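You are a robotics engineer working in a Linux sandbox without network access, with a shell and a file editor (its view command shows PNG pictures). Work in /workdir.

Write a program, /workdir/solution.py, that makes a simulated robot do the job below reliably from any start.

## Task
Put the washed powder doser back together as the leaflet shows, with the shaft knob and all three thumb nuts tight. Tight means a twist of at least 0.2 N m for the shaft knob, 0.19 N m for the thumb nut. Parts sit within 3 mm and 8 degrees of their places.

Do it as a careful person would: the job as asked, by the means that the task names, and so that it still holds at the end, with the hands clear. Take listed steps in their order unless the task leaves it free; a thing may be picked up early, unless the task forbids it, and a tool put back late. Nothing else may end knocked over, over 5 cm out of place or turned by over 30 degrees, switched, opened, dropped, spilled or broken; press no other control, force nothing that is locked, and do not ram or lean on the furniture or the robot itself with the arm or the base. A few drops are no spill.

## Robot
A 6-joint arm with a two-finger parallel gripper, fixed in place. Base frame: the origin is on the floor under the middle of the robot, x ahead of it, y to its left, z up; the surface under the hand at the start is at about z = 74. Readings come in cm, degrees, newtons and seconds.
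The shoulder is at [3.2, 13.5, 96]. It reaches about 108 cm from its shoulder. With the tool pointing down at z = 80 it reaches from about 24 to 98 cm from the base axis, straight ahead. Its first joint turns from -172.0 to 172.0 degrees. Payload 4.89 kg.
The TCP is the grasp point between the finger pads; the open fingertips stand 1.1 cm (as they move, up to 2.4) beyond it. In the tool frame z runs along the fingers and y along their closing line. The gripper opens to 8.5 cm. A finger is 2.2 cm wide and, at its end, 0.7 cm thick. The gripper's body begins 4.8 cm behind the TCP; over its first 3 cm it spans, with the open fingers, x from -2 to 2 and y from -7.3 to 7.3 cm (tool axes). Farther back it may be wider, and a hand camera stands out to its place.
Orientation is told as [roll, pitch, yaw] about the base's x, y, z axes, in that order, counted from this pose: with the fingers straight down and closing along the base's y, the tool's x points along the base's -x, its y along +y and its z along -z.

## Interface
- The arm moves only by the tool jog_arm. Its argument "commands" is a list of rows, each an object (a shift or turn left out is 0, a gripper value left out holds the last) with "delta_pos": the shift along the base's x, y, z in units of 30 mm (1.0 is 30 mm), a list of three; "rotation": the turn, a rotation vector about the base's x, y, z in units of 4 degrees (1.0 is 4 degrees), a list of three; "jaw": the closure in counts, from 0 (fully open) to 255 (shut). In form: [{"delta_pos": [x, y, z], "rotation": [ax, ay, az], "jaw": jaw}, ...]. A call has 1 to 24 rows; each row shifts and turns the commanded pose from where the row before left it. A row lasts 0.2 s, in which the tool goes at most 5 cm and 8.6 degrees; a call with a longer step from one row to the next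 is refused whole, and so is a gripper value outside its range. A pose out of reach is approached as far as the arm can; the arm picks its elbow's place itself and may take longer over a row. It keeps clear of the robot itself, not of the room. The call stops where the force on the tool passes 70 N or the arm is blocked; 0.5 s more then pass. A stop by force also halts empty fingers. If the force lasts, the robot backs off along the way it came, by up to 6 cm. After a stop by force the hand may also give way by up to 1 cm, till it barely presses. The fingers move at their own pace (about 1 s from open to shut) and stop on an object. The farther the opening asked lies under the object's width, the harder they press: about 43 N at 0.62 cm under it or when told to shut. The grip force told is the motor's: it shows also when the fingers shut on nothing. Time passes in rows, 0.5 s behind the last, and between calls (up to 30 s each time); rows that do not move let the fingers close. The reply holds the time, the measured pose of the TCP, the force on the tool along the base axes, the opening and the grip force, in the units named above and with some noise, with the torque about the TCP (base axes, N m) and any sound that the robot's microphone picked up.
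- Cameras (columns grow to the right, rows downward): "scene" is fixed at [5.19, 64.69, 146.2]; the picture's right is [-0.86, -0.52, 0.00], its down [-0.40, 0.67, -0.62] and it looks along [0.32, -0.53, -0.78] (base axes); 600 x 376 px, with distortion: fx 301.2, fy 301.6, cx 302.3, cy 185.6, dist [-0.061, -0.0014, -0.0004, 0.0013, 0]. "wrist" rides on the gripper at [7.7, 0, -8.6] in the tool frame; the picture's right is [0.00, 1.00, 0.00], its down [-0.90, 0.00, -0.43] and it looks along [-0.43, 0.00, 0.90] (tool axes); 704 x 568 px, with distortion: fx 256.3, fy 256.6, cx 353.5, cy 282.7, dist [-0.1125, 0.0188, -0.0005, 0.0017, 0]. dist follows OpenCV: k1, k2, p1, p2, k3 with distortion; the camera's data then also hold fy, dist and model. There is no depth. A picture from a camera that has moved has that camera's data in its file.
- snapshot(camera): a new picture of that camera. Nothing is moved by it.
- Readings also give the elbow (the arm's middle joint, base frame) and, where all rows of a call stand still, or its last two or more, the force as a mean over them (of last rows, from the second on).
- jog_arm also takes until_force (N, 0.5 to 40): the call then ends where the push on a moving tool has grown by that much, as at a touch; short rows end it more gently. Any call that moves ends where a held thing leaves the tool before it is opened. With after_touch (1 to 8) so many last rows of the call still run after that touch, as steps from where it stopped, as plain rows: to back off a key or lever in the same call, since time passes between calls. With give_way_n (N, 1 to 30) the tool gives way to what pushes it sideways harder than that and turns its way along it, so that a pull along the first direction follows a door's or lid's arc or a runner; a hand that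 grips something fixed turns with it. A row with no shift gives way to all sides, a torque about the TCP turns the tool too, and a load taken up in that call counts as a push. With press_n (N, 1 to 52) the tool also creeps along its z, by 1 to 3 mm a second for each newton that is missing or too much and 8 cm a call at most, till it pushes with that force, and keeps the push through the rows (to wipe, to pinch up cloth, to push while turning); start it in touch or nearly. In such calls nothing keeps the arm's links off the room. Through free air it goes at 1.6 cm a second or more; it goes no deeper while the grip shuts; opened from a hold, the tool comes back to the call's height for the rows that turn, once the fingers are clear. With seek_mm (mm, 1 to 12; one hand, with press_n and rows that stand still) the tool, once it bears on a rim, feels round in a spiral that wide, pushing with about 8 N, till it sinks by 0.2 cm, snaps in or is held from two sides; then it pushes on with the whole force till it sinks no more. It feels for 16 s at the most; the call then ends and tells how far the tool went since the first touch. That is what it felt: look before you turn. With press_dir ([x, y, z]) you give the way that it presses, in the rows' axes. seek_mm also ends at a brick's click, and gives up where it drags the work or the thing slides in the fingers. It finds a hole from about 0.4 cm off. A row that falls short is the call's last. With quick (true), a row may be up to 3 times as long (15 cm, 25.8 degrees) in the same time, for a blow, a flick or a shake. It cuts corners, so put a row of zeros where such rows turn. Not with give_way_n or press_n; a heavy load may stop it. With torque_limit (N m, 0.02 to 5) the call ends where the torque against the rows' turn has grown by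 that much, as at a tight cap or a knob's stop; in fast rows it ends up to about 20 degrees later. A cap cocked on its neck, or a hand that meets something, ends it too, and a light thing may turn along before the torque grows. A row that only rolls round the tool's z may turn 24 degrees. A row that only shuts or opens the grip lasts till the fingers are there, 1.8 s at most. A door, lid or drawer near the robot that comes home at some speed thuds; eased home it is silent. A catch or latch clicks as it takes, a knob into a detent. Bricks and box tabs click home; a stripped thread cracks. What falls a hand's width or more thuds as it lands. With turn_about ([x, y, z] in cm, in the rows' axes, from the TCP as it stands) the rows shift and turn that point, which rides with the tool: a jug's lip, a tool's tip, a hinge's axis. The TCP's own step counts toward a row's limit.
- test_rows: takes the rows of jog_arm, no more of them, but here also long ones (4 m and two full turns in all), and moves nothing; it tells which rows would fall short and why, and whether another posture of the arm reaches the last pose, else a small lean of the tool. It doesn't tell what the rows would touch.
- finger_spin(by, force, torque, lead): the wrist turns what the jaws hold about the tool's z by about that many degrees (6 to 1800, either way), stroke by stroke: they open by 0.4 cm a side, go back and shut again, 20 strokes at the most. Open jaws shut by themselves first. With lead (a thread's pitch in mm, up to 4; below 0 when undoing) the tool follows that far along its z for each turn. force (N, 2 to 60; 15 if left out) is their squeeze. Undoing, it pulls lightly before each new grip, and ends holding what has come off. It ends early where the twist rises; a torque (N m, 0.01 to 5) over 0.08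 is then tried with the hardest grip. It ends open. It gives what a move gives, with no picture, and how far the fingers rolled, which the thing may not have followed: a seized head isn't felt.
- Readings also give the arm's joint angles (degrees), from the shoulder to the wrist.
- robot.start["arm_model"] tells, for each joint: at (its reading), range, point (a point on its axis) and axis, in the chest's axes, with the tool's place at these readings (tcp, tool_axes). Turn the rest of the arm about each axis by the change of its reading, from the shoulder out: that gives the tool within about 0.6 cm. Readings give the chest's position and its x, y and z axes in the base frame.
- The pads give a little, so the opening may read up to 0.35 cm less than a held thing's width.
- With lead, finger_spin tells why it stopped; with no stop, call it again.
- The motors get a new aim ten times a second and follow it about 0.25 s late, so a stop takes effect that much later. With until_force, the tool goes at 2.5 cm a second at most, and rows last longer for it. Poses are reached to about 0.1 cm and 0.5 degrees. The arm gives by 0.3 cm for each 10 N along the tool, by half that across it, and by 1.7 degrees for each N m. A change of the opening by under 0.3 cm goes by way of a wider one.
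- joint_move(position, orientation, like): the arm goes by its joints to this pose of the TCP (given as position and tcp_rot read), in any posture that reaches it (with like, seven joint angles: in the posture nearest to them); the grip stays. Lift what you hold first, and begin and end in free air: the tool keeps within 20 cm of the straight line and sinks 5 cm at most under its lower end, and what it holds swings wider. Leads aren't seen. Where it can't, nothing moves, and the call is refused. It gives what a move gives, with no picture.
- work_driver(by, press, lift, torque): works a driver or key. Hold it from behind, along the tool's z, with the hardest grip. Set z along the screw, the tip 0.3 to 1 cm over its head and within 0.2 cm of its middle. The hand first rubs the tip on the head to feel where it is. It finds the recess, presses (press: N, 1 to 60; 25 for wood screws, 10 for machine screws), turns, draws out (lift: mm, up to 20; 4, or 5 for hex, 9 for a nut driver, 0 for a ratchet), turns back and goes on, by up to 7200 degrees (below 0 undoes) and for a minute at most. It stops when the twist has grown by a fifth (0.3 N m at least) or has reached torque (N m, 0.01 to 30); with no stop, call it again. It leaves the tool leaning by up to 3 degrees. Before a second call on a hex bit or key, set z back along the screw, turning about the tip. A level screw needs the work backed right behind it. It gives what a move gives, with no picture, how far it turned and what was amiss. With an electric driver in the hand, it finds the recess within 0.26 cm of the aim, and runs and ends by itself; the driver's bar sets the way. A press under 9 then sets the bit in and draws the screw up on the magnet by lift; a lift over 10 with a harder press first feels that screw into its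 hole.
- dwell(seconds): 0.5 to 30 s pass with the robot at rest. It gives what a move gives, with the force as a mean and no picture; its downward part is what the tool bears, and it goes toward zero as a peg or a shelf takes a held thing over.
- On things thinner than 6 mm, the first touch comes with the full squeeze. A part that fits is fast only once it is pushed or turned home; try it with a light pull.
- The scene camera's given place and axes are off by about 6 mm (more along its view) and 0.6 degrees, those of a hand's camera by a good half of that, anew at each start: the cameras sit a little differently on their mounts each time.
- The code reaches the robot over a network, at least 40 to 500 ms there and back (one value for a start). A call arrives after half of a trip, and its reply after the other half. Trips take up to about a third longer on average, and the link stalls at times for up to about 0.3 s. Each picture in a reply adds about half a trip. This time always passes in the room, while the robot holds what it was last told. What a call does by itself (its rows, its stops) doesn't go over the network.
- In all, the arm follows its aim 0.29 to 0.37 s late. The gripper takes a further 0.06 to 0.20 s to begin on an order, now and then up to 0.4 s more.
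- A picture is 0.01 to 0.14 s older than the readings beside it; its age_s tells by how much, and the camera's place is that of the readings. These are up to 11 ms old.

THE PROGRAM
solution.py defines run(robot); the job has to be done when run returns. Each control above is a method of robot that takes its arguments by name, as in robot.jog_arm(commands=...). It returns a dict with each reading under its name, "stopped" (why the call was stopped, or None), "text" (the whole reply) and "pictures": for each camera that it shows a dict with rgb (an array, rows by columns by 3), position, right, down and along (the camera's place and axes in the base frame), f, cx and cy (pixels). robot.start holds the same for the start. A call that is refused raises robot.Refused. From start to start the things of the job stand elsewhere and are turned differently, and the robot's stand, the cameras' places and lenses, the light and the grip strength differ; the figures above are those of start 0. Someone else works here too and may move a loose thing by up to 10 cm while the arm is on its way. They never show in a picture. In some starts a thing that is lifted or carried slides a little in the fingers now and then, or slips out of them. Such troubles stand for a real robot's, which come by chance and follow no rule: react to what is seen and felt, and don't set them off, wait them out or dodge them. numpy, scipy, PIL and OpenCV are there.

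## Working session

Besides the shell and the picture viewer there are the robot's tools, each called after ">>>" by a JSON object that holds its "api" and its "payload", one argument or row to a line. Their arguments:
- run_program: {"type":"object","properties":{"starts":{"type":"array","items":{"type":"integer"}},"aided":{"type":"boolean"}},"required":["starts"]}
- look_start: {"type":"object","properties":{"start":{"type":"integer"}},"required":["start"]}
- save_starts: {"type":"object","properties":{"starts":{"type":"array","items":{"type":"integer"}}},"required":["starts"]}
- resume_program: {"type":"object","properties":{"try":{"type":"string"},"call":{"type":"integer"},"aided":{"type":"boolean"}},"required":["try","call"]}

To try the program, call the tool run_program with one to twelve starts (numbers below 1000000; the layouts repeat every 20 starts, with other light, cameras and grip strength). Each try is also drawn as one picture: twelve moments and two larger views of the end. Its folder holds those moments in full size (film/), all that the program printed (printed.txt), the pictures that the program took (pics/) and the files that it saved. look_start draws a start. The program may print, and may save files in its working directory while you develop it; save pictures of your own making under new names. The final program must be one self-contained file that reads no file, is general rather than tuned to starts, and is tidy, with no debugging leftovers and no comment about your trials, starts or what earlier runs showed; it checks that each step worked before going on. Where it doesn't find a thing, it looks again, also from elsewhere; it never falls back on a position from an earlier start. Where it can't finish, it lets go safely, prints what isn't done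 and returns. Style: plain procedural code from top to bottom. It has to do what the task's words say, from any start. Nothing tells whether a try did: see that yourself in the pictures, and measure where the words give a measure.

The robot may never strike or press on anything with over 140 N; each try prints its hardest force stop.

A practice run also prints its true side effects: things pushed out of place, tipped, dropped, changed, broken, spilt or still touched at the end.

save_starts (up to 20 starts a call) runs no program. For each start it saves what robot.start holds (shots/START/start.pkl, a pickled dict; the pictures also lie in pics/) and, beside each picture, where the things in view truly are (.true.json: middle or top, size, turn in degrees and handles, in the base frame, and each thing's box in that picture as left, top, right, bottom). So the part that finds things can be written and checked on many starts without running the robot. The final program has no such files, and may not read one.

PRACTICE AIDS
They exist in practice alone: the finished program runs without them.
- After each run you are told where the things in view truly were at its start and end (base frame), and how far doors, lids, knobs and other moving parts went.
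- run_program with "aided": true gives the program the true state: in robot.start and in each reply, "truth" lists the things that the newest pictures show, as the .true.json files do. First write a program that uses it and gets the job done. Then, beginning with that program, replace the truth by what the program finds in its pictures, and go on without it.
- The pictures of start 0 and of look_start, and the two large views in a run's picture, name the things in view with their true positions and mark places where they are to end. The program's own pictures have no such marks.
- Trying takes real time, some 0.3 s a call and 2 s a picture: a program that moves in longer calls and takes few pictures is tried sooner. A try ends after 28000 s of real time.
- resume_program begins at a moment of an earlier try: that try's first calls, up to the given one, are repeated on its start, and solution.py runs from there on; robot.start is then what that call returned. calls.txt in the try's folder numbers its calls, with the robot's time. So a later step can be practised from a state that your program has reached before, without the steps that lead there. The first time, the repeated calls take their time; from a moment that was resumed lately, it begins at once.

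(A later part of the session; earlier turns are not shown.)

```bash
cd /workdir && cat src/c_fit.py src/d_find.py
```

```text
# ---------------------------------------------------------------- shapes, and fitting them to pictures

# Colour mixes that are high on a thing and low beside it; ANY takes every change of colour.
ANY, LIGHT, DARK, PALE = (0, 0, 0), (0.6, 0.6, 0.6), (-0.6, -0.6, -0.6), (0.9, -0.2, 0.9)
BLUE, RED, YELLOW, GREEN = (-0.6, -0.5, 1.1), (1.1, -0.7, -0.3), (1.0, 0.1, -1.1), (-1.4, 1.2, -0.2)


def wall_edges(points, normals, low, high, mix):
    """The top and foot of an upright wall, in rows: a point, the normals of its two faces, the colour mix."""
    ones = np.ones((len(points), 1))
    return np.r_[np.c_[points, high * ones, normals, 0 * ones, ones * UP, ones * mix],
                 np.c_[points, low * ones, normals, 0 * ones, -ones * UP, ones * mix]]


def circle(radius, low, high, mix, at=(0, 0), hole=False):
    angles = np.linspace(0, 2 * np.pi, int(16 + 11 * radius), endpoint=False)
    normals = np.c_[np.cos(angles), np.sin(angles)]
    return wall_edges(at + radius * normals, -normals if hole else normals, low, high, mix)


def polygon(corners, low, high, mix, hole=False, gap=0.5):
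    corners, rows = np.array(corners, float), []
    sides = np.roll(corners, -1, 0) - corners
    normals = unit(sides[:, ::-1] * [1, -1]) * (-1 if hole else 1)
    for corner, side, normal, before in zip(corners, sides, normals, np.roll(normals, 1, 0)):
        count = max(2, int(np.linalg.norm(side) / gap))
        steps = (np.arange(count)[:, None] + 1) / (count + 1)
        rows.append(wall_edges(corner + steps * side, np.tile(normal, (count, 1)), low, high, mix))
        if not hole:
            rows += [np.r_[corner, z, normal, 0, before, 0, mix] for z in np.arange(low + gap, high - gap / 2, gap)]
    return np.vstack(rows)


def rectangle(half_x, half_y):
    return [(half_x, -half_y), (half_x, half_y), (-half_x, half_y), (-half_x, -half_y)]


def six_round(radius, first=0):
    return [radius * about_z(first + 60 * k)[:2, 0] for k in range(6)]


def star(low, high):
    angles = np.linspace(0, 2 * np.pi, 48, endpoint=False)
    points = (1.5 + 0.14 * np.cos(6 * angles))[:, None] * np.c_[np.cos(angles), np.sin(angles)]
    along = unit(np.roll(points, -1, 0) - np.roll(points, 1, 0))
    return wall_edges(points, np.c_[along[:, 1], -along[:, 0]], low, high, DARK)


def marking(corners, at, R, mix):
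    """A flat figure on a face, in rows: a point, the face's normal, the way out of the figure, the colour mix."""
    points, out, face, mixes = np.split(polygon(corners, 0, 0, mix, gap=0.25), 4, axis=1)
    return np.c_[place((at, R), points), face @ R.T, out @ R.T, mixes][face[:, 2] > 0]


def shape(*outlines, posts=(), marks=(), pieces=()):
    """posts are round columns (x, y, radius, foot, top); pieces are convex bodies (corners, colour mix)."""
    edges, marks = (np.vstack([np.empty((0, 12)), *rows]) for rows in (outlines, marks))
    return SimpleNamespace(edges=edges, posts=posts, marks=marks, pieces=pieces)


def rim(radius, count=36):
    angles = np.linspace(0, 2 * np.pi, count, endpoint=False)
    return radius * np.c_[np.cos(angles), np.sin(angles)]


def drum(*profile, at=(0, 0)):
    """The corners of a round piece, given as (radius, height) pairs."""
    return np.vstack([np.c_[at + rim(radius), np.full(36, z)] for radius, z in profile])


def round_marks(radius, height, mix):
    """A round figure on the foot and on the top of a part."""
    corners = rim(radius, int(6 + 9 * radius))
    return [marking(corners, z * UP, turn([roll, 0, 0]), mix) for z, roll in ((0, 180), (height, 0))]


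POCKETS = six_round(4.8)
WIPER_POST, BRIDGE_POSTS, HOPPER_SEAT = (-4.0, 10.0), ((4.8, 10.0), (4.8, -10.0)), (4.8, 0.0)
WIPER_HOLE = -3.05
BRIDGE_RIM = [(11.6, -1.4), (11.6, 1.4), (10.8, 2.2), (-10.8, 2.2),
              (-11.6, 1.4), (-11.6, -1.4), (-10.8, -2.2), (10.8, -2.2)]

SHAPES = {
    "doser": shape(polygon(rectangle(8.5, 12.5), 3.9, 3.9, PALE), circle(7.37, 4.5, 4.5, LIGHT),
                   posts=[(*WIPER_POST, 1.0, 5.5, 10), *[(*at, 0.8, 5.5, 11) for at in BRIDGE_POSTS]]),
    "white disc": shape(circle(7.2, 0.05, 0.97, PALE), *[circle(1.645, 0.1, 0.9, PALE, at, True) for at in POCKETS]),
    "blue disc": shape(circle(7.2, 0.1, 0.75, BLUE), *[circle(1.645, 0.2, 0.7, BLUE, at, True) for at in POCKETS]),
    "ring": shape(circle(1.6, 0.12, 1.17, RED), circle(0.94, 1.17, 1.17, RED, hole=True)),
    "sleeve": shape(circle(1.6, 4.57, 4.57, LIGHT), circle(1.37, 4.57, 4.57, LIGHT, hole=True)),
    "knob": shape(star(1.0, 2.05)),
    "nut": shape(circle(1.2, 0.44, 1.57, YELLOW)),
    "wiper": shape(polygon(rectangle(4.35, 1.1), 0, 1.2, GREEN, gap=0.25), marks=[
        marking(six_round(0.8, 30), (WIPER_HOLE, 0, 1.2), np.eye(3), DARK),
        marking(six_round(0.8, 30), (WIPER_HOLE, 0, 0), turn([180, 0, 0]), DARK),
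        *[marking(rectangle(1.8, 0.6), (2.2, 0.15 * side, -0.6), turn([-90 * side, 0, 0]), DARK) for side in (1, -1)]]),
    "bridge": shape(polygon(BRIDGE_RIM, 0.95, 0.95, PALE), circle(1.67, 0.8, 0.95, PALE, hole=True),
                    *[circle(0.47, 0.9, 0.9, PALE, (x, 0), True) for x in (-10, 10)]),
    "hopper": shape(circle(4.6, 11.3, 11.3, PALE), circle(4.28, 11.3, 11.3, LIGHT, hole=True)),
    "screen": shape(circle(4.2, 0.43, 0.5, PALE)),
    "lid": shape(circle(4.7, 0.72, 0.98, YELLOW)),
}

# The parts as they look from any side.
WHOLES = {
    **SHAPES,
    "sleeve": shape(pieces=[(drum((1.6, 0), (1.6, 4.6)), ANY)],
                    marks=round_marks(1.6, 4.6, LIGHT) + round_marks(1.37, 4.6, DARK)),
    "ring": shape(pieces=[(drum((1.6, 0.03), (1.6, 1.17)), RED)]),
    "nut": shape(pieces=[(drum((1.21, 0.46), (1.21, 1.6)), YELLOW), (drum((0.87, 0), (0.87, 0.5)), YELLOW)],
                 marks=round_marks(0.5, 1.6, DARK)),
    "knob": shape(pieces=[(drum((1.4, 0), (1.4, 0.8)), ANY), (drum((1.36, 0.8), (1.36, 2.1)), DARK),
                          *[(drum((0.4, 0.95), (0.4, 2.05), at=at), DARK) for at in six_round(1.24)]],
                  marks=round_marks(1.44, 2.2, LIGHT)[:1]),
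    "hopper": shape(pieces=[(drum((1.6, 0), (1.6, 2.9)), ANY), (drum((2.05, 2.7), (2.05, 3.2)), ANY),
                            (drum((1.56, 3.2), (4.45, 7.1), (4.45, 11)), ANY), (drum((4.6, 10.9), (4.6, 11.2)), ANY)],
                    marks=round_marks(4.28, 11.3, DARK)[1:]),
}


def silhouette(view, pieces, pose, mount):
    """Points on the common outline of convex pieces, in rows: the point, the way along the outline, the colour mix."""
    hulls, rows = [], []
    for corners, mix in pieces:
        pixels = project(view, place(pose, corners), mount)
        order = cv2.convexHull(pixels.astype(np.float32), returnPoints=False)[:, 0]
        loop = np.r_[order, order[0]]
        lengths = np.r_[0, np.cumsum(np.linalg.norm(np.diff(pixels[loop], axis=0), axis=1))]
        steps = np.arange(1, lengths[-1] - 1, max(3, lengths[-1] / 80))
        here, ahead = (np.stack([np.interp(steps + k, lengths, line) for line in corners[loop].T], 1) for k in (-1, 1))
        rows.append(np.c_[(here + ahead) / 2, unit(ahead - here), np.tile(mix, (len(steps), 1))])
        hulls.append(pixels[loop])
    rows = np.vstack(rows)
    pixels, outer = project(view, place(pose, rows[:, :3]), mount), np.ones(len(rows), bool)
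    for hull in hulls:
        inward = unit(np.diff(hull, axis=0))[:, ::-1] * [-1, 1]
        outer &= (pixels @ inward.T - (hull[:-1] * inward).sum(1)).min(1) < 0.5
    return rows[outer]


def visible_edges(view, form, pose, mount):
    """The points of the shape's silhouette in its own frame, with their pixels, normals and colour mixes."""
    eye = place(invert(pose), camera_pose(view, mount)[0])
    points, first, second, _ = np.split(form.edges, 4, axis=1)
    grazing = ((eye - points) * first).sum(1) * ((eye - points) * second).sum(1) < 0
    facing = (unit(eye - form.marks[:, :3]) * form.marks[:, 3:6]).sum(1) > 0.55
    points, first, second, mix = np.split(np.r_[form.edges[grazing], form.marks[facing]], 4, axis=1)
    normal, along = first + second, unit(np.cross(first, second))
    normal[grazing.sum():] = second[grazing.sum():]
    for x, y, radius, low, high in form.posts:
        toward = eye[:2] - (x, y)
        for side in (1, -1):
            out = about_z(heading(toward) + side * np.degrees(np.arccos(min(1, radius / apart(eye, (x, y))))))[:, 0]
            line = np.array([(x, y, z) + radius * out for z in np.arange(low, high, 0.15)])
            points, normal = np.r_[points, line], np.r_[normal, 0 * line + out]
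            along, mix = np.r_[along, 0 * line + UP], np.r_[mix, 0 * line]
    if form.pieces:
        line, way, mixes = np.split(silhouette(view, form.pieces, pose, mount), 3, axis=1)
        points, normal = np.r_[points, line], np.r_[normal, unit(np.cross(way, line - eye))]
        along, mix = np.r_[along, way], np.r_[mix, mixes]
    pixels = project(view, place(pose, points), mount)
    way = project(view, place(pose, points + 0.02 * along), mount) - pixels
    across = unit(np.c_[way[:, 1], -way[:, 0]])
    opening = project(view, place(pose, points + 0.02 * normal), mount) - pixels
    across *= np.where((across * opening).sum(1, keepdims=True) < 0, -1, 1)
    seen = sees(view, pixels)
    return points[seen], pixels[seen], across[seen], mix[seen]


def edge_offsets(view, pixels, across, mix, reach):
    """How far along each normal the best edge lies, in pixels, and how strong it is."""
    steps = np.arange(-reach - 1, reach + 1.01, 0.5)
    line = pixels[:, None] + steps[None, :, None] * across[:, None]
    side = 0.7 * np.c_[across[:, 1], -across[:, 0]][:, None]
    colour = (sample(view.image, line + side, cv2.INTER_CUBIC) + sample(view.image, line - side, cv2.INTER_CUBIC)) / 2
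    drop = colour[:, :-2] - colour[:, 2:]
    strength = np.where(mix.any(1)[:, None], (drop * mix[:, None]).sum(2), np.linalg.norm(drop, axis=2))
    before, here, after = strength[:, :-2], strength[:, 1:-1], strength[:, 2:]
    peaks = np.where((here >= before) & (here > after), here, 0)
    best = np.arange(len(pixels)), (peaks * np.exp(-0.5 * (steps[2:-2] / reach) ** 2)).argmax(1)
    bend = np.minimum(before[best] - 2 * here[best] + after[best], -1e-6)
    return steps[2:-2][best[1]] + np.clip(0.25 * (before[best] - after[best]) / bend, -0.3, 0.3), peaks[best]


def nudged(pose, change):
    return pose[0] + change[:3], turn(change[3:6]) @ pose[1]


ON_TABLE, FREE = (1, 1, 0, 0, 0, 10), (1, 1, 1, 10, 10, 10)


def fit(views, form, pose, slack=ON_TABLE, reaches=(5, 3, 2, 1.5), mount_slack=(0,) * 6):
    """Moves the pose (and the camera on its mount) till the shape's edges lie on those in the pictures.

    slack is how far each of the three shifts and three turns may be off. Returns the pose, the mount,
    the share of the edge points in view that found their edge, and their number.
    """
    sigma = np.r_[slack, mount_slack, 0.3].astype(float)
    state, loose = np.zeros(13), np.flatnonzero(sigma)

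    def misses(x):
        now, mount = nudged(pose, x), S.mount + x[6:12]
        return np.concatenate([((project(view, place(now, points), mount) - goals) * across).sum(1) + x[12]
                               for view, points, goals, across in pairs])

    for reach in reaches:
        pairs, weights = [], []
        for view in views:
            points, pixels, across, mix = visible_edges(view, form, nudged(pose, state), S.mount + state[6:12])
            if len(points):
                offsets, strength = edge_offsets(view, pixels, across, mix, reach)
                pairs.append((view, points, pixels + offsets[:, None] * across, across))
                weights.append(ramp(strength, 3, 12))
        if not pairs:
            return pose, S.mount, 0.0, 0
        weights = np.concatenate(weights)
        miss = misses(state)
        slopes = np.stack([(misses(state + 1e-3 * np.eye(13)[k]) - miss) / 1e-3 for k in loose], 1)
        change = np.zeros(len(loose))
        for scale in reach * np.array([1, 0.6, 0.4, 0.3, 0.25, 0.25]):
            trust = weights / (1 + ((miss + slopes @ change) / scale) ** 2) ** 2
            normal = slopes.T @ (slopes * trust[:, None]) + np.diag(sigma[loose] ** -2.0)
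            change = -np.linalg.solve(normal, slopes.T @ (trust * miss) + state[loose] / sigma[loose] ** 2)
        state[loose] += change
    support = float(np.mean(weights * (np.abs(misses(state)) < 0.8)))
    return nudged(pose, state), S.mount + state[6:12], support, len(weights)


# ---------------------------------------------------------------- finding the parts

def hue_band(low, high, least):
    def measure(colour):
        hue, saturation, value = np.moveaxis(cv2.cvtColor(colour, cv2.COLOR_RGB2HSV), -1, 0)
        inside = np.abs(wrap(hue - (low + high) / 2)) < (high - low) / 2
        return inside * ramp(saturation, least - 0.1, least + 0.1) * ramp(value, 30, 50)
    return measure


def black_colour(colour):
    return ramp(colour.max(-1), 55, 35)


def holder_colour(colour):
    return ramp(colour.max(-1), 110, 90) * ramp(greenness(colour), 0.045, 0.025)


def plain_colour(colour):
    high, low = colour.max(-1), colour.min(-1)
    return ramp(greenness(colour), 0.058, 0.04) * ramp((high - low) / (high + 30), 0.45, 0.3)


def bright_line(colour):
    light = np.log(colour[..., 0] + colour[..., 2] + 30)
    return ramp(light - cv2.GaussianBlur(light, (0, 0), 2.5), 0, 0.15)


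COLOURS = {"table": table_colour, "pale": pale_colour, "black": black_colour, "holder": holder_colour,
           "plain": plain_colour, "line": bright_line, "blue": hue_band(195, 235, 0.25),
           "red": hue_band(-20, 20, 0.45), "yellow": hue_band(30, 65, 0.38), "green": hue_band(122, 160, 0.5)}

COUNTS = {"lid": 1, "blue disc": 1, "white disc": 1, "screen": 1, "bridge": 1, "wiper": 1,
          "ring": 1, "nut": 3, "sleeve": 6, "hopper": 1, "knob": 1}
SIDES = {"white disc": 6, "blue disc": 6, "knob": 6, "bridge": 2, "wiper": 1}

# The room that a part takes on the table: all within FEET of its CORES.
FEET = {"lid": 4.7, "blue disc": 7.2, "white disc": 7.2, "screen": 4.2, "bridge": 2.2, "wiper": 0.8,
        "ring": 1.6, "nut": 1.2, "sleeve": 1.6, "hopper": 1.8, "knob": 1.5}
CORES = {**{kind: [(0, 0, 0)] for kind in FEET}, "bridge": [(x, 0, 0) for x in range(-9, 10)],
         "wiper": [(x, 0, 0) for x in range(-3, 4)]}

# For each round part: its colour, and the height and radii of a ring that has this colour all round.
RINGS = {"lid": ("yellow", 0.95, 2.5, 4.5), "blue disc": ("blue", 0.8, 6.5, 7.1),
         "white disc": ("pale", 1.0, 6.5, 7.1), "hopper": ("line", 11.55, 4.3, 4.7),
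         "screen": ("pale", 0.3, 2.0, 4.1), "ring": ("red", 1.2, 1.0, 1.55), "nut": ("yellow", 1.5, 0.5, 1.15),
         "sleeve": ("line", 4.6, 1.38, 1.62), "knob": ("black", 2.0, 0.5, 1.35)}


def restricted(view, z, inside):
    """The part of the view that shows the points of the level z for which inside is above 0."""
    rows, columns = view.free.shape
    pixels = 8.0 * np.stack(np.meshgrid(range(columns // 8 + 2), range(rows // 8 + 2)), -1)
    depth = inside(on_plane(view, pixels, z)).reshape(pixels.shape[:2])
    free = view.free * (cv2.warpAffine(depth, 8.0 * np.eye(2, 3), (columns, rows)) > 0)
    return SimpleNamespace(**{**vars(view), "free": free})


def off_plate(points):
    return (np.abs(place(invert(S.base), points)[:, :2]) - (8.6, 12.6)).max(1)


def on_table(points):
    """How far inside the table's outline these points are."""
    return -(points[..., :2] @ S.outline[:, :2].T + S.outline[:, 2]).max(-1)


def table_view(view):
    """The view without what the doser's plate hides."""
    return restricted(restricted(view, TABLE + 3.1, off_plate), TABLE + 3.9, off_plate)


def masked(view, points, margin):
    """The view without the places where it shows these points, each grown by this margin."""
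    free, sizes = view.free.copy(), 1 + margin * view.focal[0] / np.linalg.norm(points - view.origin, axis=1)
    for (x, y), size in zip(project(view, points), sizes):
        cv2.circle(free, (round(x), round(y)), int(size), 0, -1)
    return SimpleNamespace(**{**vars(view), "free": free})


def colour_map(view, colour):
    """0 to 255 for how much each pixel has this colour."""
    if colour not in view.maps:
        view.maps[colour] = (255 * COLOURS[colour](view.colour.astype(np.float32))).astype(np.uint8)
    return view.maps[colour]


def fused(views, grid, z, colour):
    """How much each cell of the level z has this colour, over all views, and where any of them shows it."""
    coarse = grid[0, 0] + 8 * (grid[:len(grid) // 8 + 2, :len(grid) // 8 + 2] - grid[0, 0])
    points = np.dstack([coarse, np.full(coarse.shape[:2], z)])
    total = weight = 0
    for view in views:
        nearness = (30 / np.linalg.norm(points - view.origin, axis=-1)) ** 3
        fine = cv2.warpAffine(np.dstack([project(view, points), nearness]).astype(np.float32),
                              8.0 * np.eye(2, 3), grid.shape[:2])
        share = sees(view, fine[..., :2]) * fine[..., 2]
        total, weight = total + sample(colour_map(view, colour), fine[..., :2]) * share, weight + share
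    return total / np.maximum(255 * weight, 1e-6), weight > 0


def peaks_of(score, grid, least, spacing, most=12):
    score, found = score.copy(), []
    while len(found) < most and score.max() > least:
        cell = np.unravel_index(score.argmax(), score.shape)
        found.append((float(score[cell]), cell))
        score[np.linalg.norm(grid - grid[cell], axis=-1) < spacing] = 0
    return found


def on_green(views, grid, radius):
    """Near 1 where a thing of this radius would be surrounded by the table."""
    step = grid[0, 1, 0] - grid[0, 0, 0]
    table, seen = fused(views, grid, TABLE, "table")
    far = np.linalg.norm(plan_grid((0, 0), radius + 4, step), axis=-1)
    return ramp(mean_under(table, seen, (far > radius + 0.5) & (far < radius + 4))[0], 0.2, 0.4)


def spot_round(kind, views, middle, half):
    colour, height, inner, outer = RINGS[kind]
    step, least = (0.15, 0.15 if kind == "hopper" else 0.3) if colour == "line" else (0.25, 0.5)
    grid = plan_grid(middle, half, step)
    values, seen = fused(views, grid, TABLE + height, colour)
    stencil = plan_grid((0, 0), step * round((outer + 1.6) / step), step)
    far, sector = np.linalg.norm(stencil, axis=-1), np.degrees(np.arctan2(stencil[..., 1], stencil[..., 0])) // 60
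    band = (far >= inner) & (far <= outer)
    sixths = np.sort([mean_under(values, seen, band & (sector == k))[0] for k in range(-3, 3)], axis=0)
    beside, _ = mean_under(values, seen, (far > outer + 0.5) & (far < outer + 1.5))
    score = (sixths[:3].mean(0) - beside) * on_green(views, grid, outer)
    return [(value, level_pose(*grid[cell], TABLE)) for value, cell in peaks_of(score, grid, least, outer)]


def spot_bridge(views, middle, half):
    grid, stencil = plan_grid(middle, half, 0.5), plan_grid((0, 0), 13.5, 0.5)
    values, seen = fused(views, grid, TABLE + 1, "pale")
    scores = []
    for yaw in range(0, 180, 4):
        u, v = np.moveaxis(np.abs(stencil @ about_z(yaw)[:2, :2]), -1, 0)
        outside = np.maximum(u - 11.6, v - 2.2)
        inside, share = mean_under(values, seen, outside < 0)
        beside, _ = mean_under(values, seen, (outside > 0.2) & (outside < 1.4))
        scores.append((inside - beside) * ramp(share, 0.1, 0.6))
    score, turned = np.max(scores, 0) * on_green(views, grid, 6), np.argmax(scores, 0)
    return [(value, level_pose(*grid[cell], TABLE, 4 * turned[cell]))
            for value, cell in peaks_of(score, grid, 0.4, 8, 3)]


def spot_wiper(views, middle, half):
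    grid = plan_grid(middle, half, 0.25)
    values, _ = fused(views, grid, TABLE + 2.2, "green")
    score = 3 * cv2.GaussianBlur(values, (0, 0), 8) * on_green(views, grid, 4)
    found = []
    for value, cell in peaks_of(score, grid, 0.25, 8, 3):
        near = (np.linalg.norm(grid - grid[cell], axis=-1) < 8) & (values > 0.2)
        _, axes = np.linalg.eigh(np.cov(grid[near].T, aweights=values[near]))
        ends = np.percentile(grid[near] @ axes, [3, 97], axis=0)
        found.append((value, level_pose(*(axes @ ends.mean(0)), TABLE, heading(axes[:, 1]))))
    return found


def spot(kind, views, middle, half):
    """Rough places where a part of this kind seems to stand, the likeliest first, each with its score."""
    if kind in RINGS:
        return spot_round(kind, views, middle, half)
    return (spot_bridge if kind == "bridge" else spot_wiper)(views, middle, half)


def showing(views, point, most):
    """The nearest of the views that show this point."""
    shown = [view for view in views if sees(view, project(view, point[None]))[0]]
    return sorted(shown, key=lambda view: np.linalg.norm(view.origin - point))[:most]


def table_slack(kind):
    return {"wiper": FREE, "hopper": (1, 1, 0.5, 0, 0, 0)}.get(kind, ON_TABLE)


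def measure(kind, views, rough):
    """The exact pose of a part that was spotted, and the support that the pictures give it."""
    views, guesses = showing(views, rough[0] + UP, 4), [rough]
    if SIDES.get(kind) == 6:
        guesses = [compose(rough, level_pose(0, 0, 0, yaw)) for yaw in (0, 15, 30, 45)]
    if kind == "wiper":
        lies = [((0, 0, 1.0), (0, -13, 0)), ((0, 0, 1.6), (0, 0, 0)), ((0, 0.6, 1.3), (90, 0, 0)),
                ((0, -0.6, 1.3), (-90, 0, 0))]
        guesses = [compose(compose(rough, level_pose(0, 0, 0, yaw)), (np.array(at), turn(roll)))
                   for yaw in (0, 180) for at, roll in lies]
    fits = [fit(views, SHAPES[kind], guess, table_slack(kind), (8, 5, 3, 2, 1.5)) for guess in guesses]
    pose, _, support, _ = max(fits, key=lambda result: result[2])
    return pose, support


def overlap(kind, pose, other):
    """Whether a part in this pose would stand inside the other."""
    core, others = place(pose, CORES[kind]), place(other.pose, CORES[other.kind])
    return np.linalg.norm(core[:, None, :2] - others[:, :2], axis=-1).min() < FEET[kind] + FEET[other.kind] - 0.5


def find_parts(views, middle, half):
    """Adds the parts that are still missed, and that these views show, to the loose ones."""
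    views = [table_view(view) for view in views]
    for kind in COUNTS:
        for _, rough in spot(kind, views, middle, half) if missed(kind) else ():
            if missed(kind) and not any(overlap(kind, rough, part) for part in S.loose):
                pose, support = measure(kind, views, rough)
                if support > 0.5 and not any(overlap(kind, pose, part) for part in S.loose):
                    S.loose.append(SimpleNamespace(kind=kind, pose=pose, slack=table_slack(kind)))


def missed(kind):
    return COUNTS[kind] - sum(part.kind == kind for part in S.loose + S.fitted + [S.held] if part)
```

```bash
cd /workdir && cat src/e_move.py src/f_plan.py
```

```text
# ---------------------------------------------------------------- the arm

def note(reply):
    S.p = np.array(reply["position"], float)
    S.R = Rotation.from_euler("xyz", reply["tcp_rot"], degrees=True).as_matrix() @ FINGERS_DOWN
    S.width, S.force, S.joints = reply["width"], np.array(reply["ft_force"], float), reply["joint angles"]
    S.reply = reply
    return reply["stopped"] or ("out of reach" if "out of reach" in reply.get("text", "") else None)


def aim_anew():
    S.aim, S.checks = (S.p, S.R), np.ones(6)


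def jog(rows, **options):
    """Runs the rows and keeps count of the commanded pose; returns why they were stopped, or None."""
    for first in range(0, len(rows), 24):
        stopped = note(S.robot.jog_arm(commands=rows[first:first + 24], **options))
        for step in rows[first:first + 24]:
            S.aim = nudged(S.aim, np.r_[step["delta_pos"], step["rotation"]] * (3, 3, 3, 4, 4, 4))
        if stopped or "press_n" in options or "give_way_n" in options:
            aim_anew()
        if stopped:
            return stopped
    return None


def steady():
    """Sets the count of the commanded pose right by a reading in free air, which scatters around it."""
    error = np.r_[S.p - S.aim[0], turn_vector(S.R @ S.aim[1].T)]
    log("steady", error.round(2), S.checks[:3])  #DBG
    if np.abs(error[:3]).max() > 1 or np.abs(error[3:]).max() > 3:
        aim_anew()
    else:
        S.checks = np.minimum(S.checks + 1, 8)
        S.aim = nudged(S.aim, np.clip(error, -0.25, 0.25) / S.checks)


def row(shift=(0, 0, 0), rotation=(0, 0, 0)):
    return {"delta_pos": [float(a) / 3 for a in shift], "rotation": [float(a) / 4 for a in rotation]}


def jaw_row(width):
    return {**row(), "jaw": int(np.clip(round((FULL_OPENING - width) * 30), 0, 255))}


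def open_to(width):
    if abs(S.width - width) > 0.1:
        jog([jaw_row(width)])


def wrist_joints(p, R):
    """Where the three joints of the wrist are in this pose, from the hand to the forearm."""
    wrist = p - 24.2 * R[:, 2]
    offset = wrist - S.pivot
    across = about_z(heading(offset) - np.degrees(np.arcsin(13.3 / max(np.hypot(*offset[:2]), 14))))[:, 1]
    middle = wrist - 10 * unit(np.cross(R[:, 2], across))
    return np.array([wrist, middle, middle - 13.3 * across])


def yaw_of(R):
    """The tool's yaw, its lean left aside."""
    M = R @ FINGERS_DOWN
    return np.degrees(np.arctan2(M[1, 0] - M[0, 1], M[0, 0] + M[1, 1]))


def twist(p, R):
    """How far the last joint is from its middle in this pose."""
    joints = wrist_joints(p, R)
    return heading((joints[1] - joints[0]) @ R)


def stretch(p, R):
    """The distance from shoulder to wrist in this pose; the straight arm spans 81.7."""
    return float(np.linalg.norm(wrist_joints(p, R)[2] - S.pivot))


def reachable(p, R):
    return 19 < stretch(p, R) < 81 and abs(twist(p, R)) < 166


def pulled_in(pose):
    """The pose, drawn toward the robot till it is in reach."""
    p, R = pose
    while stretch(p, R) > 81 and apart(p, S.pivot) > 40:
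        p = p + 0.3 * unit((S.pivot - p) * [1, 1, 0])
    return p, R


def above(pose, height):
    return pose[0] + height * UP, pose[1]


def backed(tool, distance):
    return tool[0] - distance * tool[1][:, 2], tool[1]


def poses_between(start, end, step):
    """The way from pose to pose: round the robot's column, and with the last joint inside its range."""
    (p0, R0), (p1, R1) = start, end
    a0, a1 = p0 - S.pivot, p1 - S.pivot
    swing = wrap(heading(a1) - heading(a0))
    yaw0, yaw1 = yaw_of(R0), yaw_of(R1)
    spin = wrap(yaw1 - yaw0)
    spin += 360 * round((twist(p1, R1) - twist(p0, R0) + swing - spin) / 360)
    lean0, lean1 = turn_vector(R0 @ tool_axes(yaw0).T), turn_vector(R1 @ tool_axes(yaw1).T)

    def blend(first, last, t):
        bend = swing if abs(swing) > 40 else 0
        return about_z(bend * t) @ (first + t * (about_z(-bend) @ last - first))

    def pose_at(t):
        return S.pivot + blend(a0, a1, t), turn(blend(lean0, lean1, t)) @ tool_axes(yaw0 + spin * t)

    fine = [pose_at(t) for t in np.linspace(0, 1, 21)]
    count = max(20 * max(np.linalg.norm(b[0] - a[0]) / step, np.linalg.norm(turn_vector(b[1] @ a[1].T)) / 8)
                for a, b in zip(fine, fine[1:]))
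    return [start, *[pulled_in(pose_at(t)) for t in np.linspace(0, 1, int(np.ceil(count)) + 1)[1:-1]], end]


def rows_between(start, end, step):
    poses = poses_between(start, end, step)
    return [row(b[0] - a[0], turn_vector(b[1] @ a[1].T)) for a, b in zip(poses, poses[1:])]


def move(*poses, step=4.0, rest=0):
    """Goes through the poses, pausing at each corner."""
    rows, last = [], S.aim
    for pose in poses:
        rows += ([row()] if rows else []) + rows_between(last, pose, step)
        last = pose
    stopped = jog(rows + [row()] * rest)
    if stopped:
        raise Hitch(f"the move ended early ({stopped})")


def advance(way, length, force, pace=0.5):
    """Goes this way by length, or till it meets this force; tells whether it did."""
    count, (p, R), checks = max(1, int(np.ceil(length / pace))), S.aim, S.checks
    stopped = jog([row(way * length / count)] * count, until_force=force)
    if stopped:
        S.aim, S.checks = (p + way * ((S.p - p) @ way), R), np.where(np.abs(np.r_[way, 0, 0, 0]) > 0.3, 1, checks)
    return bool(stopped)


def look():
    return make_view(S.robot.snapshot(camera="wrist")["pictures"]["wrist"], S.width)


def camera_at(point, yaw, lean=0.0):
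    """The tool pose that puts the camera at this point."""
    R = tool_axes(yaw, lean)
    return np.array(point, float) - R @ CAMERA_IN_TOOL, R


# ---------------------------------------------------------------- room for the gripper

def lathe(*profile, at=(0, 0)):
    """Points on the skin of a round body, given as (radius, height) pairs."""
    rings = []
    for a, b in zip(np.array(profile, float), profile[1:]):
        for radius, z in np.linspace(a, b, int(np.linalg.norm(b - a) / 0.45) + 2):
            angles = np.linspace(0, 2 * np.pi, int(radius * 18) + 1, endpoint=False)
            rings.append(np.c_[at[0] + radius * np.cos(angles), at[1] + radius * np.sin(angles), z + 0 * angles])
    return np.vstack(rings)


def block(*spans):
    return box_corners(*[np.linspace(low, high, int((high - low) / 0.5) + 2) for low, high in spans])


BODIES = {
    "white disc": lathe((7.2, 0), (7.2, 1), (1.6, 1), (1.6, 2.6), (0, 2.6)),
    "blue disc": lathe((7.2, 0), (7.2, 0.8), (1.6, 0.8), (1.6, 2.2), (0, 2.2)),
    "ring": lathe((1.6, 0), (1.6, 1.2), (1, 1.2)),
    "sleeve": lathe((1.6, 0), (1.6, 4.6), (1.3, 4.6)),
    "knob": lathe((1.4, 0), (1.64, 0.9), (1.64, 2.2), (0, 2.2)),
    "nut": lathe((0.87, 0), (1.2, 0.45), (1.2, 1.6), (0, 1.6)),
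    "wiper": np.r_[block((-4.35, 4.35), (-1.1, 1.1), (0, 1.2)), block((0.4, 4), (-0.15, 0.15), (-1.2, 0))],
    "bridge": block((-11.6, 11.6), (-2.2, 2.2), (0, 1)),
    "hopper": lathe((1.6, 0), (1.6, 2.8), (2, 2.9), (4.5, 7.1), (4.6, 11.3), (4.3, 11.3)),
    "screen": lathe((4.2, 0), (4.2, 0.5), (0.7, 0.5), (0.7, 3), (0, 3)),
    "lid": lathe((4.7, 0), (4.7, 1), (1.05, 1), (1.05, 3.1), (0, 3.1)),
    "doser": np.vstack([
        block((-8.5, 8.5), (-12.5, 12.5), (3.6, 4)), lathe((7.4, 4.5), (0.9, 4.5), (0.9, 10.4), (0.4, 11.6)),
        lathe((1, 4), (1, 10.3), (0.4, 12.7), at=WIPER_POST),
        *[lathe((0.8, 4), (0.8, 11.2), (0.4, 11.2), (0.4, 13.2), at=at) for at in BRIDGE_POSTS],
        *[lathe((0.9, 0), (0.9, 3.5), at=at) for at in rectangle(7.2, 11.2)]]),
}
HEIGHTS = {kind: body[:, 2].max() for kind, body in BODIES.items()}
EITHER_WAY_UP = ("sleeve", "ring", "bridge")

# The ways in which a part can lie on the table, as turns from upright; the first is its usual one.
LIES = {**{kind: [(0, 0, 0), (0, 14, 0)] for kind in BODIES},
        **{kind: [(0, 0, 0), (0, 90, 0)] for kind in ("sleeve", "ring")},
        "nut": [(0, 0, 0), (0, 50, 0), (0, 90, 0), (0, 180, 0)],
        "knob": [(0, 0, 0), (0, 75, 0), (0, 180, 0)],
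        "hopper": [(0, 0, 0), (0, 67, 0), (0, 90, 0), (0, 180, 0)],
        "wiper": [(0, -14, 0), (52, 0, 0), (-52, 0, 0), (90, 0, 0), (-90, 0, 0), (180, 0, 0), (0, 90, 0)]}
MIDDLES = {kind: (body.min(0) + body.max(0)) / 2 for kind, body in BODIES.items()}


def resting(kind, R, at, level=TABLE):
    """The pose of a part that is turned like this and rests on the level, its middle over at."""
    body = BODIES[kind] @ R.T
    return np.r_[at[:2] - (body.min(0) + body.max(0))[:2] / 2, level - body[:, 2].min()], R


def standing(pose):
    return tilt_of(pose[1]) < 30


def normalised(kind, pose):
    """The same pose, told with the right side up where the part has none."""
    if kind in EITHER_WAY_UP and pose[1][2, 2] < -0.1:
        return compose(pose, (HEIGHTS[kind] * UP, turn([180, 0, 0])))
    return pose


def form_of(part):
    return (SHAPES if standing(part.pose) else WHOLES)[part.kind]


def middle_of(part):
    return place(part.pose, MIDDLES[part.kind])


def without(parts, part):
    return [other for other in parts if other is not part]


def solid(mask, size):
    return cv2.morphologyEx(mask.astype(np.uint8), cv2.MORPH_OPEN, np.ones((size, size))) > 0


def table_grid():
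    """Cells over all the table: in the doser's frame, and in the robot's."""
    local = plan_grid((0, 0), 68, 0.4)
    return local, S.base[0][:2] + local @ S.base[1][:2, :2].T


def map_table(views):
    """Notes the table's outline, and points on the leaflet behind the doser."""
    local, grid = table_grid()
    table, seen = fused([table_view(view) for view in views], grid, TABLE, "table")
    S.outline = ConvexHull(grid[solid(table > 0.7, 12)]).equations
    leaflet = solid((cv2.medianBlur(table, 5) < 0.4) & seen & (local[..., 0] > 9), 24)
    for strip, line in zip(leaflet[::3], local[::3]):
        if strip.any() and abs(line[0, 1]) < 62:
            u, v = line[strip.argmax()]
            slope = [(u + 0.45 * z + back, v, z) for z in range(28) for back in range(0, 28 - z, 2)]
            S.leaflet = np.r_[S.leaflet, place(S.base, slope)]


def map_holders(views):
    """Notes points on the black holders; what is known of them gives way where three of these views show the place."""
    views, (_, grid), points = [table_view(view) for view in views], table_grid(), []
    vacant = on_table(grid) > 3
    for part in S.loose:
        for core in place(part.pose, CORES[part.kind]) if part.kind != "wiper" else ():
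            vacant &= np.linalg.norm(grid - core[:2], axis=-1) > FEET[part.kind] + 0.6
    for z in TABLE + np.arange(0.6, 3.7, 0.5):
        black = solid((fused(views, grid, z, "holder")[0] > 0.8) & vacant, 3)
        points.append(np.c_[grid[black], np.full(black.sum(), z)])
    old, new = S.holders, np.vstack(points)
    if len(old):
        old, new = old[times_seen(views, old) < 3], new[times_seen(views, new) >= 3]
    S.holders = np.r_[old, new]


def times_seen(views, points):
    return sum(sees(view, project(view, points)).astype(int) for view in views)


def obstacles(but=None):
    things = [place(part.pose, BODIES[part.kind]) for part in S.loose + S.fitted if part is not but]
    return np.vstack([place(S.base, BODIES["doser"]), S.leaflet, S.holders, *things])


def unhidden(views, middle, but=None):
    """The views without the places where a known thing may hide a part that has its middle here."""
    points = surroundings(obstacles(but), middle, middle[2] + 1)[0]
    return [masked(view, points, 0.4) for view in views]


def surroundings(points, middle, lowest=TABLE):
    """The obstacles that the gripper can meet near middle, and the tall ones that the wrist can meet."""
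    near = (np.linalg.norm(points[:, :2] - middle[:2], axis=1) < 26) & (points[:, 2] > lowest)
    return points[near], points[points[:, 2] > TABLE + 4][::3]


def gripper_boxes(width, opening):
    """The gripper between two openings, as boxes (low and high corner) on one side of the tool."""
    inner, outer, tip = width / 2, opening / 2, tip_depth(width)
    link = np.linspace(outer + 3.05, max(outer + 3.05, 6.7), 4)
    return np.array([[(-1.1, inner, -30), (1.1, outer + 0.8, tip)],
                     [(-1.35, inner, -30), (1.35, outer + 1.5, tip - 1.5)],
                     [(-1.95, inner, -30), (1.95, link[0], tip - 3.6)],
                     [(-1.6, inner, -30), (1.6, link[1] + 0.1, -3.2)],
                     [(-2, 0, -30), (2, link[2], -4.5)],
                     [(-2, 0, -30), (2, link[3], -5.6)],
                     [(-3.9, 0, -30), (3.9, 4.3, -6.3)],
                     [(0, 0, -30), (10.2, 2.3, -7.3)]])


def box_feet(tool, boxes):
    """The lowest level of each box."""
    up = tool[1][2]
    return tool[0][2] + (boxes[:, :, ::2] * up[::2]).min(1).sum(1) - abs(up[1]) * boxes[:, 1, 1]


def clearance(tool, boxes, scene):
    """The least gap around gripper and wrist as they come into this pose, from above or along the fingers."""
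    points, tall = scene
    feet = box_feet(tool, boxes) - TABLE
    gap = min(feet[1:].min(), np.inf if feet[0] > 0.1 else -2)
    for joint in wrist_joints(*tool):
        gap = min(gap, joint[2] - TABLE - 7, np.linalg.norm(tall - joint, axis=1).min() - 7)
    for rise in (0, 1.2, 2.5, 4, 6) if tool[1][2, 2] > -0.995 else (0,):
        local = (points - tool[0] - rise * UP) @ tool[1]
        local[:, 1] = np.abs(local[:, 1])
        local = local[(local[:, 2] < 4.5) & (local[:, 1] < 9.5) & (np.abs(local[:, 0] - 3) < 9.5)]
        for low, high in boxes if len(local) else ():
            beyond = np.maximum(low - local, local - high)
            gap = min(gap, (np.linalg.norm(np.maximum(beyond, 0), axis=1) + np.minimum(beyond.max(1), 0)).min())
    return gap


def ease(tool, grip, spare, scene, enough, headroom):
    """How well the gripper fits into this pose, opened by spare: up to enough, and below 0 where it touches."""
    if not (reachable(*tool) and reachable(*above(tool, headroom))):
        return -np.inf
    gap = clearance(tool, gripper_boxes(grip.width, grip.width + spare), scene)
    return min(gap, enough) + 3 * min(gap - 0.1, 0)


def best_of(options):
    """The option whose first item is the greatest."""
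    return max(options, key=lambda option: option[0], default=(-np.inf, None))


# ---------------------------------------------------------------- choosing a grip

# For each part: the width that the fingers close on, and the height of their tips over the part's foot.
GRIPS = {"white disc": (3.2, 1.25), "blue disc": (3.2, 1.0), "ring": (3.2, 0.2), "sleeve": (3.2, 3.3),
         "knob": (3.4, 0.9), "nut": (2.4, 0.45), "wiper": (2.2, 0.25), "bridge": (0.96, 0.2),
         "hopper": (0.45, 8.8), "screen": (1.36, 1.3), "lid": (2.1, 1.35)}
SCREWED = ("knob", "nut")
LEANS = (0, -12, 12, -24, 24, -36, 36)


def grip_spots(kind, lean):
    """Where on a part the fingers may close: x, y, the tool's yaw, the width, and what speaks against it."""
    yaws, width = range(0, 360, 60 if kind == "knob" else 15), GRIPS[kind][0]
    if kind == "bridge":
        beside_hole = [(0, y, yaw, width, 0) for y in (-1.72, 1.72) for yaw in (0, 180) if lean == 0]
        return beside_hole + [(x, 0, yaw, 4.4, 0.05 + 0.03 * abs(x))
                              for x in (0, -2.7, 2.7, -5, 5, -7.5, 7.5) for yaw in (0, 180)]
    if kind == "wiper":
        return [(x, 0, yaw, width, 0.05 * abs(x + 1)) for x in (-2, -1, 0, 1, 2, 3) for yaw in (0, 180)]
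    if kind == "hopper":
        return [(*about_z(yaw)[:2, 1] * side, yaw, width, 0) for yaw in yaws for side in (-4.38, 4.38)]
    return [(*about_z(yaw)[:2, 0] * off, yaw, width, 0.3 * abs(off)) for yaw in yaws
            for off in ((0,) if kind in SCREWED else (0, -0.55, 0.55))]


def upright_grips(kind, leans):
    """The grips on a standing part: the tool's pose in its frame, the width, and what speaks against each."""
    for lean in leans:
        edge = 0.7 * np.clip(lean / 25, -1, 1)
        z = GRIPS[kind][1] + (1.1 - abs(edge)) * np.sin(np.radians(abs(lean)))
        for x, y, yaw, width, cost in grip_spots(kind, lean):
            R = tool_axes(yaw, lean)
            yield SimpleNamespace(pose=(np.array([x, y, z]) - R @ (edge, 0, tip_depth(width)), R),
                                  width=width, cost=cost + 0.008 * abs(lean), lie=turn(LIES[kind][0]))


def ranked(part, grips, points):
    """The grips that the part can be taken with where it lies, the best first, each with its rating.

    After hitches chance has a say, so that the same grip isn't tried over and over.
    """
    scene, options, best = surroundings(points, part.pose[0], TABLE + 0.1), [], -np.inf
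    for grip in grips:
        if 0.75 - grip.cost > best - 0.4:
            tool = compose(part.pose, grip.pose)
            rating = ease(tool, grip, SPARE, scene, 0.75, 4) - grip.cost - 0.0005 * abs(twist(*tool))
            rating -= 0.15 * min(S.hitches, 4) * S.dice.random()
            options, best = options + [(rating, grip)], max(best, rating)
    return sorted([option for option in options if option[0] > -2], key=lambda option: -option[0])


def seat_scene(seat, but=None):
    return surroundings(obstacles(but), seat[0], seat[0][2] - 1.5)


def plan_setting(kind, grip, seat, scene):
    """The best of the ways in which a part that is held in this grip sits alike on its seat: rating and pose."""
    options, count = [], 24 if kind == "knob" else SIDES.get(kind, 24)
    for k in range(count):
        pose = compose(seat, level_pose(0, 0, 0, 360 * k / count))
        tool = compose(pose, grip.pose)
        rating = ease(tool, grip, 0.55, scene, 0.5, ENTRIES[kind] + 1)
        options.append((rating - 0.0005 * abs(twist(*tool) - 160 * (kind in SCREWED)), pose))
    return best_of(options)


def plan_grip(part, seat):
    """The grip with the most room both where a standing part is and at its seat: its rating and the grip."""
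    scene, best = seat_scene(seat, part), (-np.inf, None)
    for rating, grip in ranked(part, upright_grips(part.kind, (0,) if part.kind in SCREWED else LEANS), obstacles(part)):
        if rating + 0.4 < best[0]:
            break
        best = best_of([best, (rating + plan_setting(part.kind, grip, seat, scene)[0], grip)])
    return best


def way_out(part):
    """The least level shift that takes a part clear of what hangs over it."""
    body, (points, _) = place(part.pose, BODIES[part.kind]), surroundings(obstacles(part), part.pose[0])
    beside = cKDTree(points)
    overhead = cKDTree(points[points[:, 2] > body[:, 2].max() + 0.3][:, :2].reshape(-1, 2))
    room = min(0.3, beside.query(body)[0].min()) - 0.05
    for length in np.arange(0, 9, 0.75):
        for way in [about_z(angle)[:, 0] for angle in range(0, 360, 20)] if length else [0 * UP]:
            if overhead.query((body + length * way)[:, :2], distance_upper_bound=0.55)[0].min() > 0.55 and all(
                    beside.query(body + t * way, distance_upper_bound=1)[0].min() > room
                    for t in np.arange(0.4, length + 0.4, 0.4)):
                return length * way
    return 0 * UP
```

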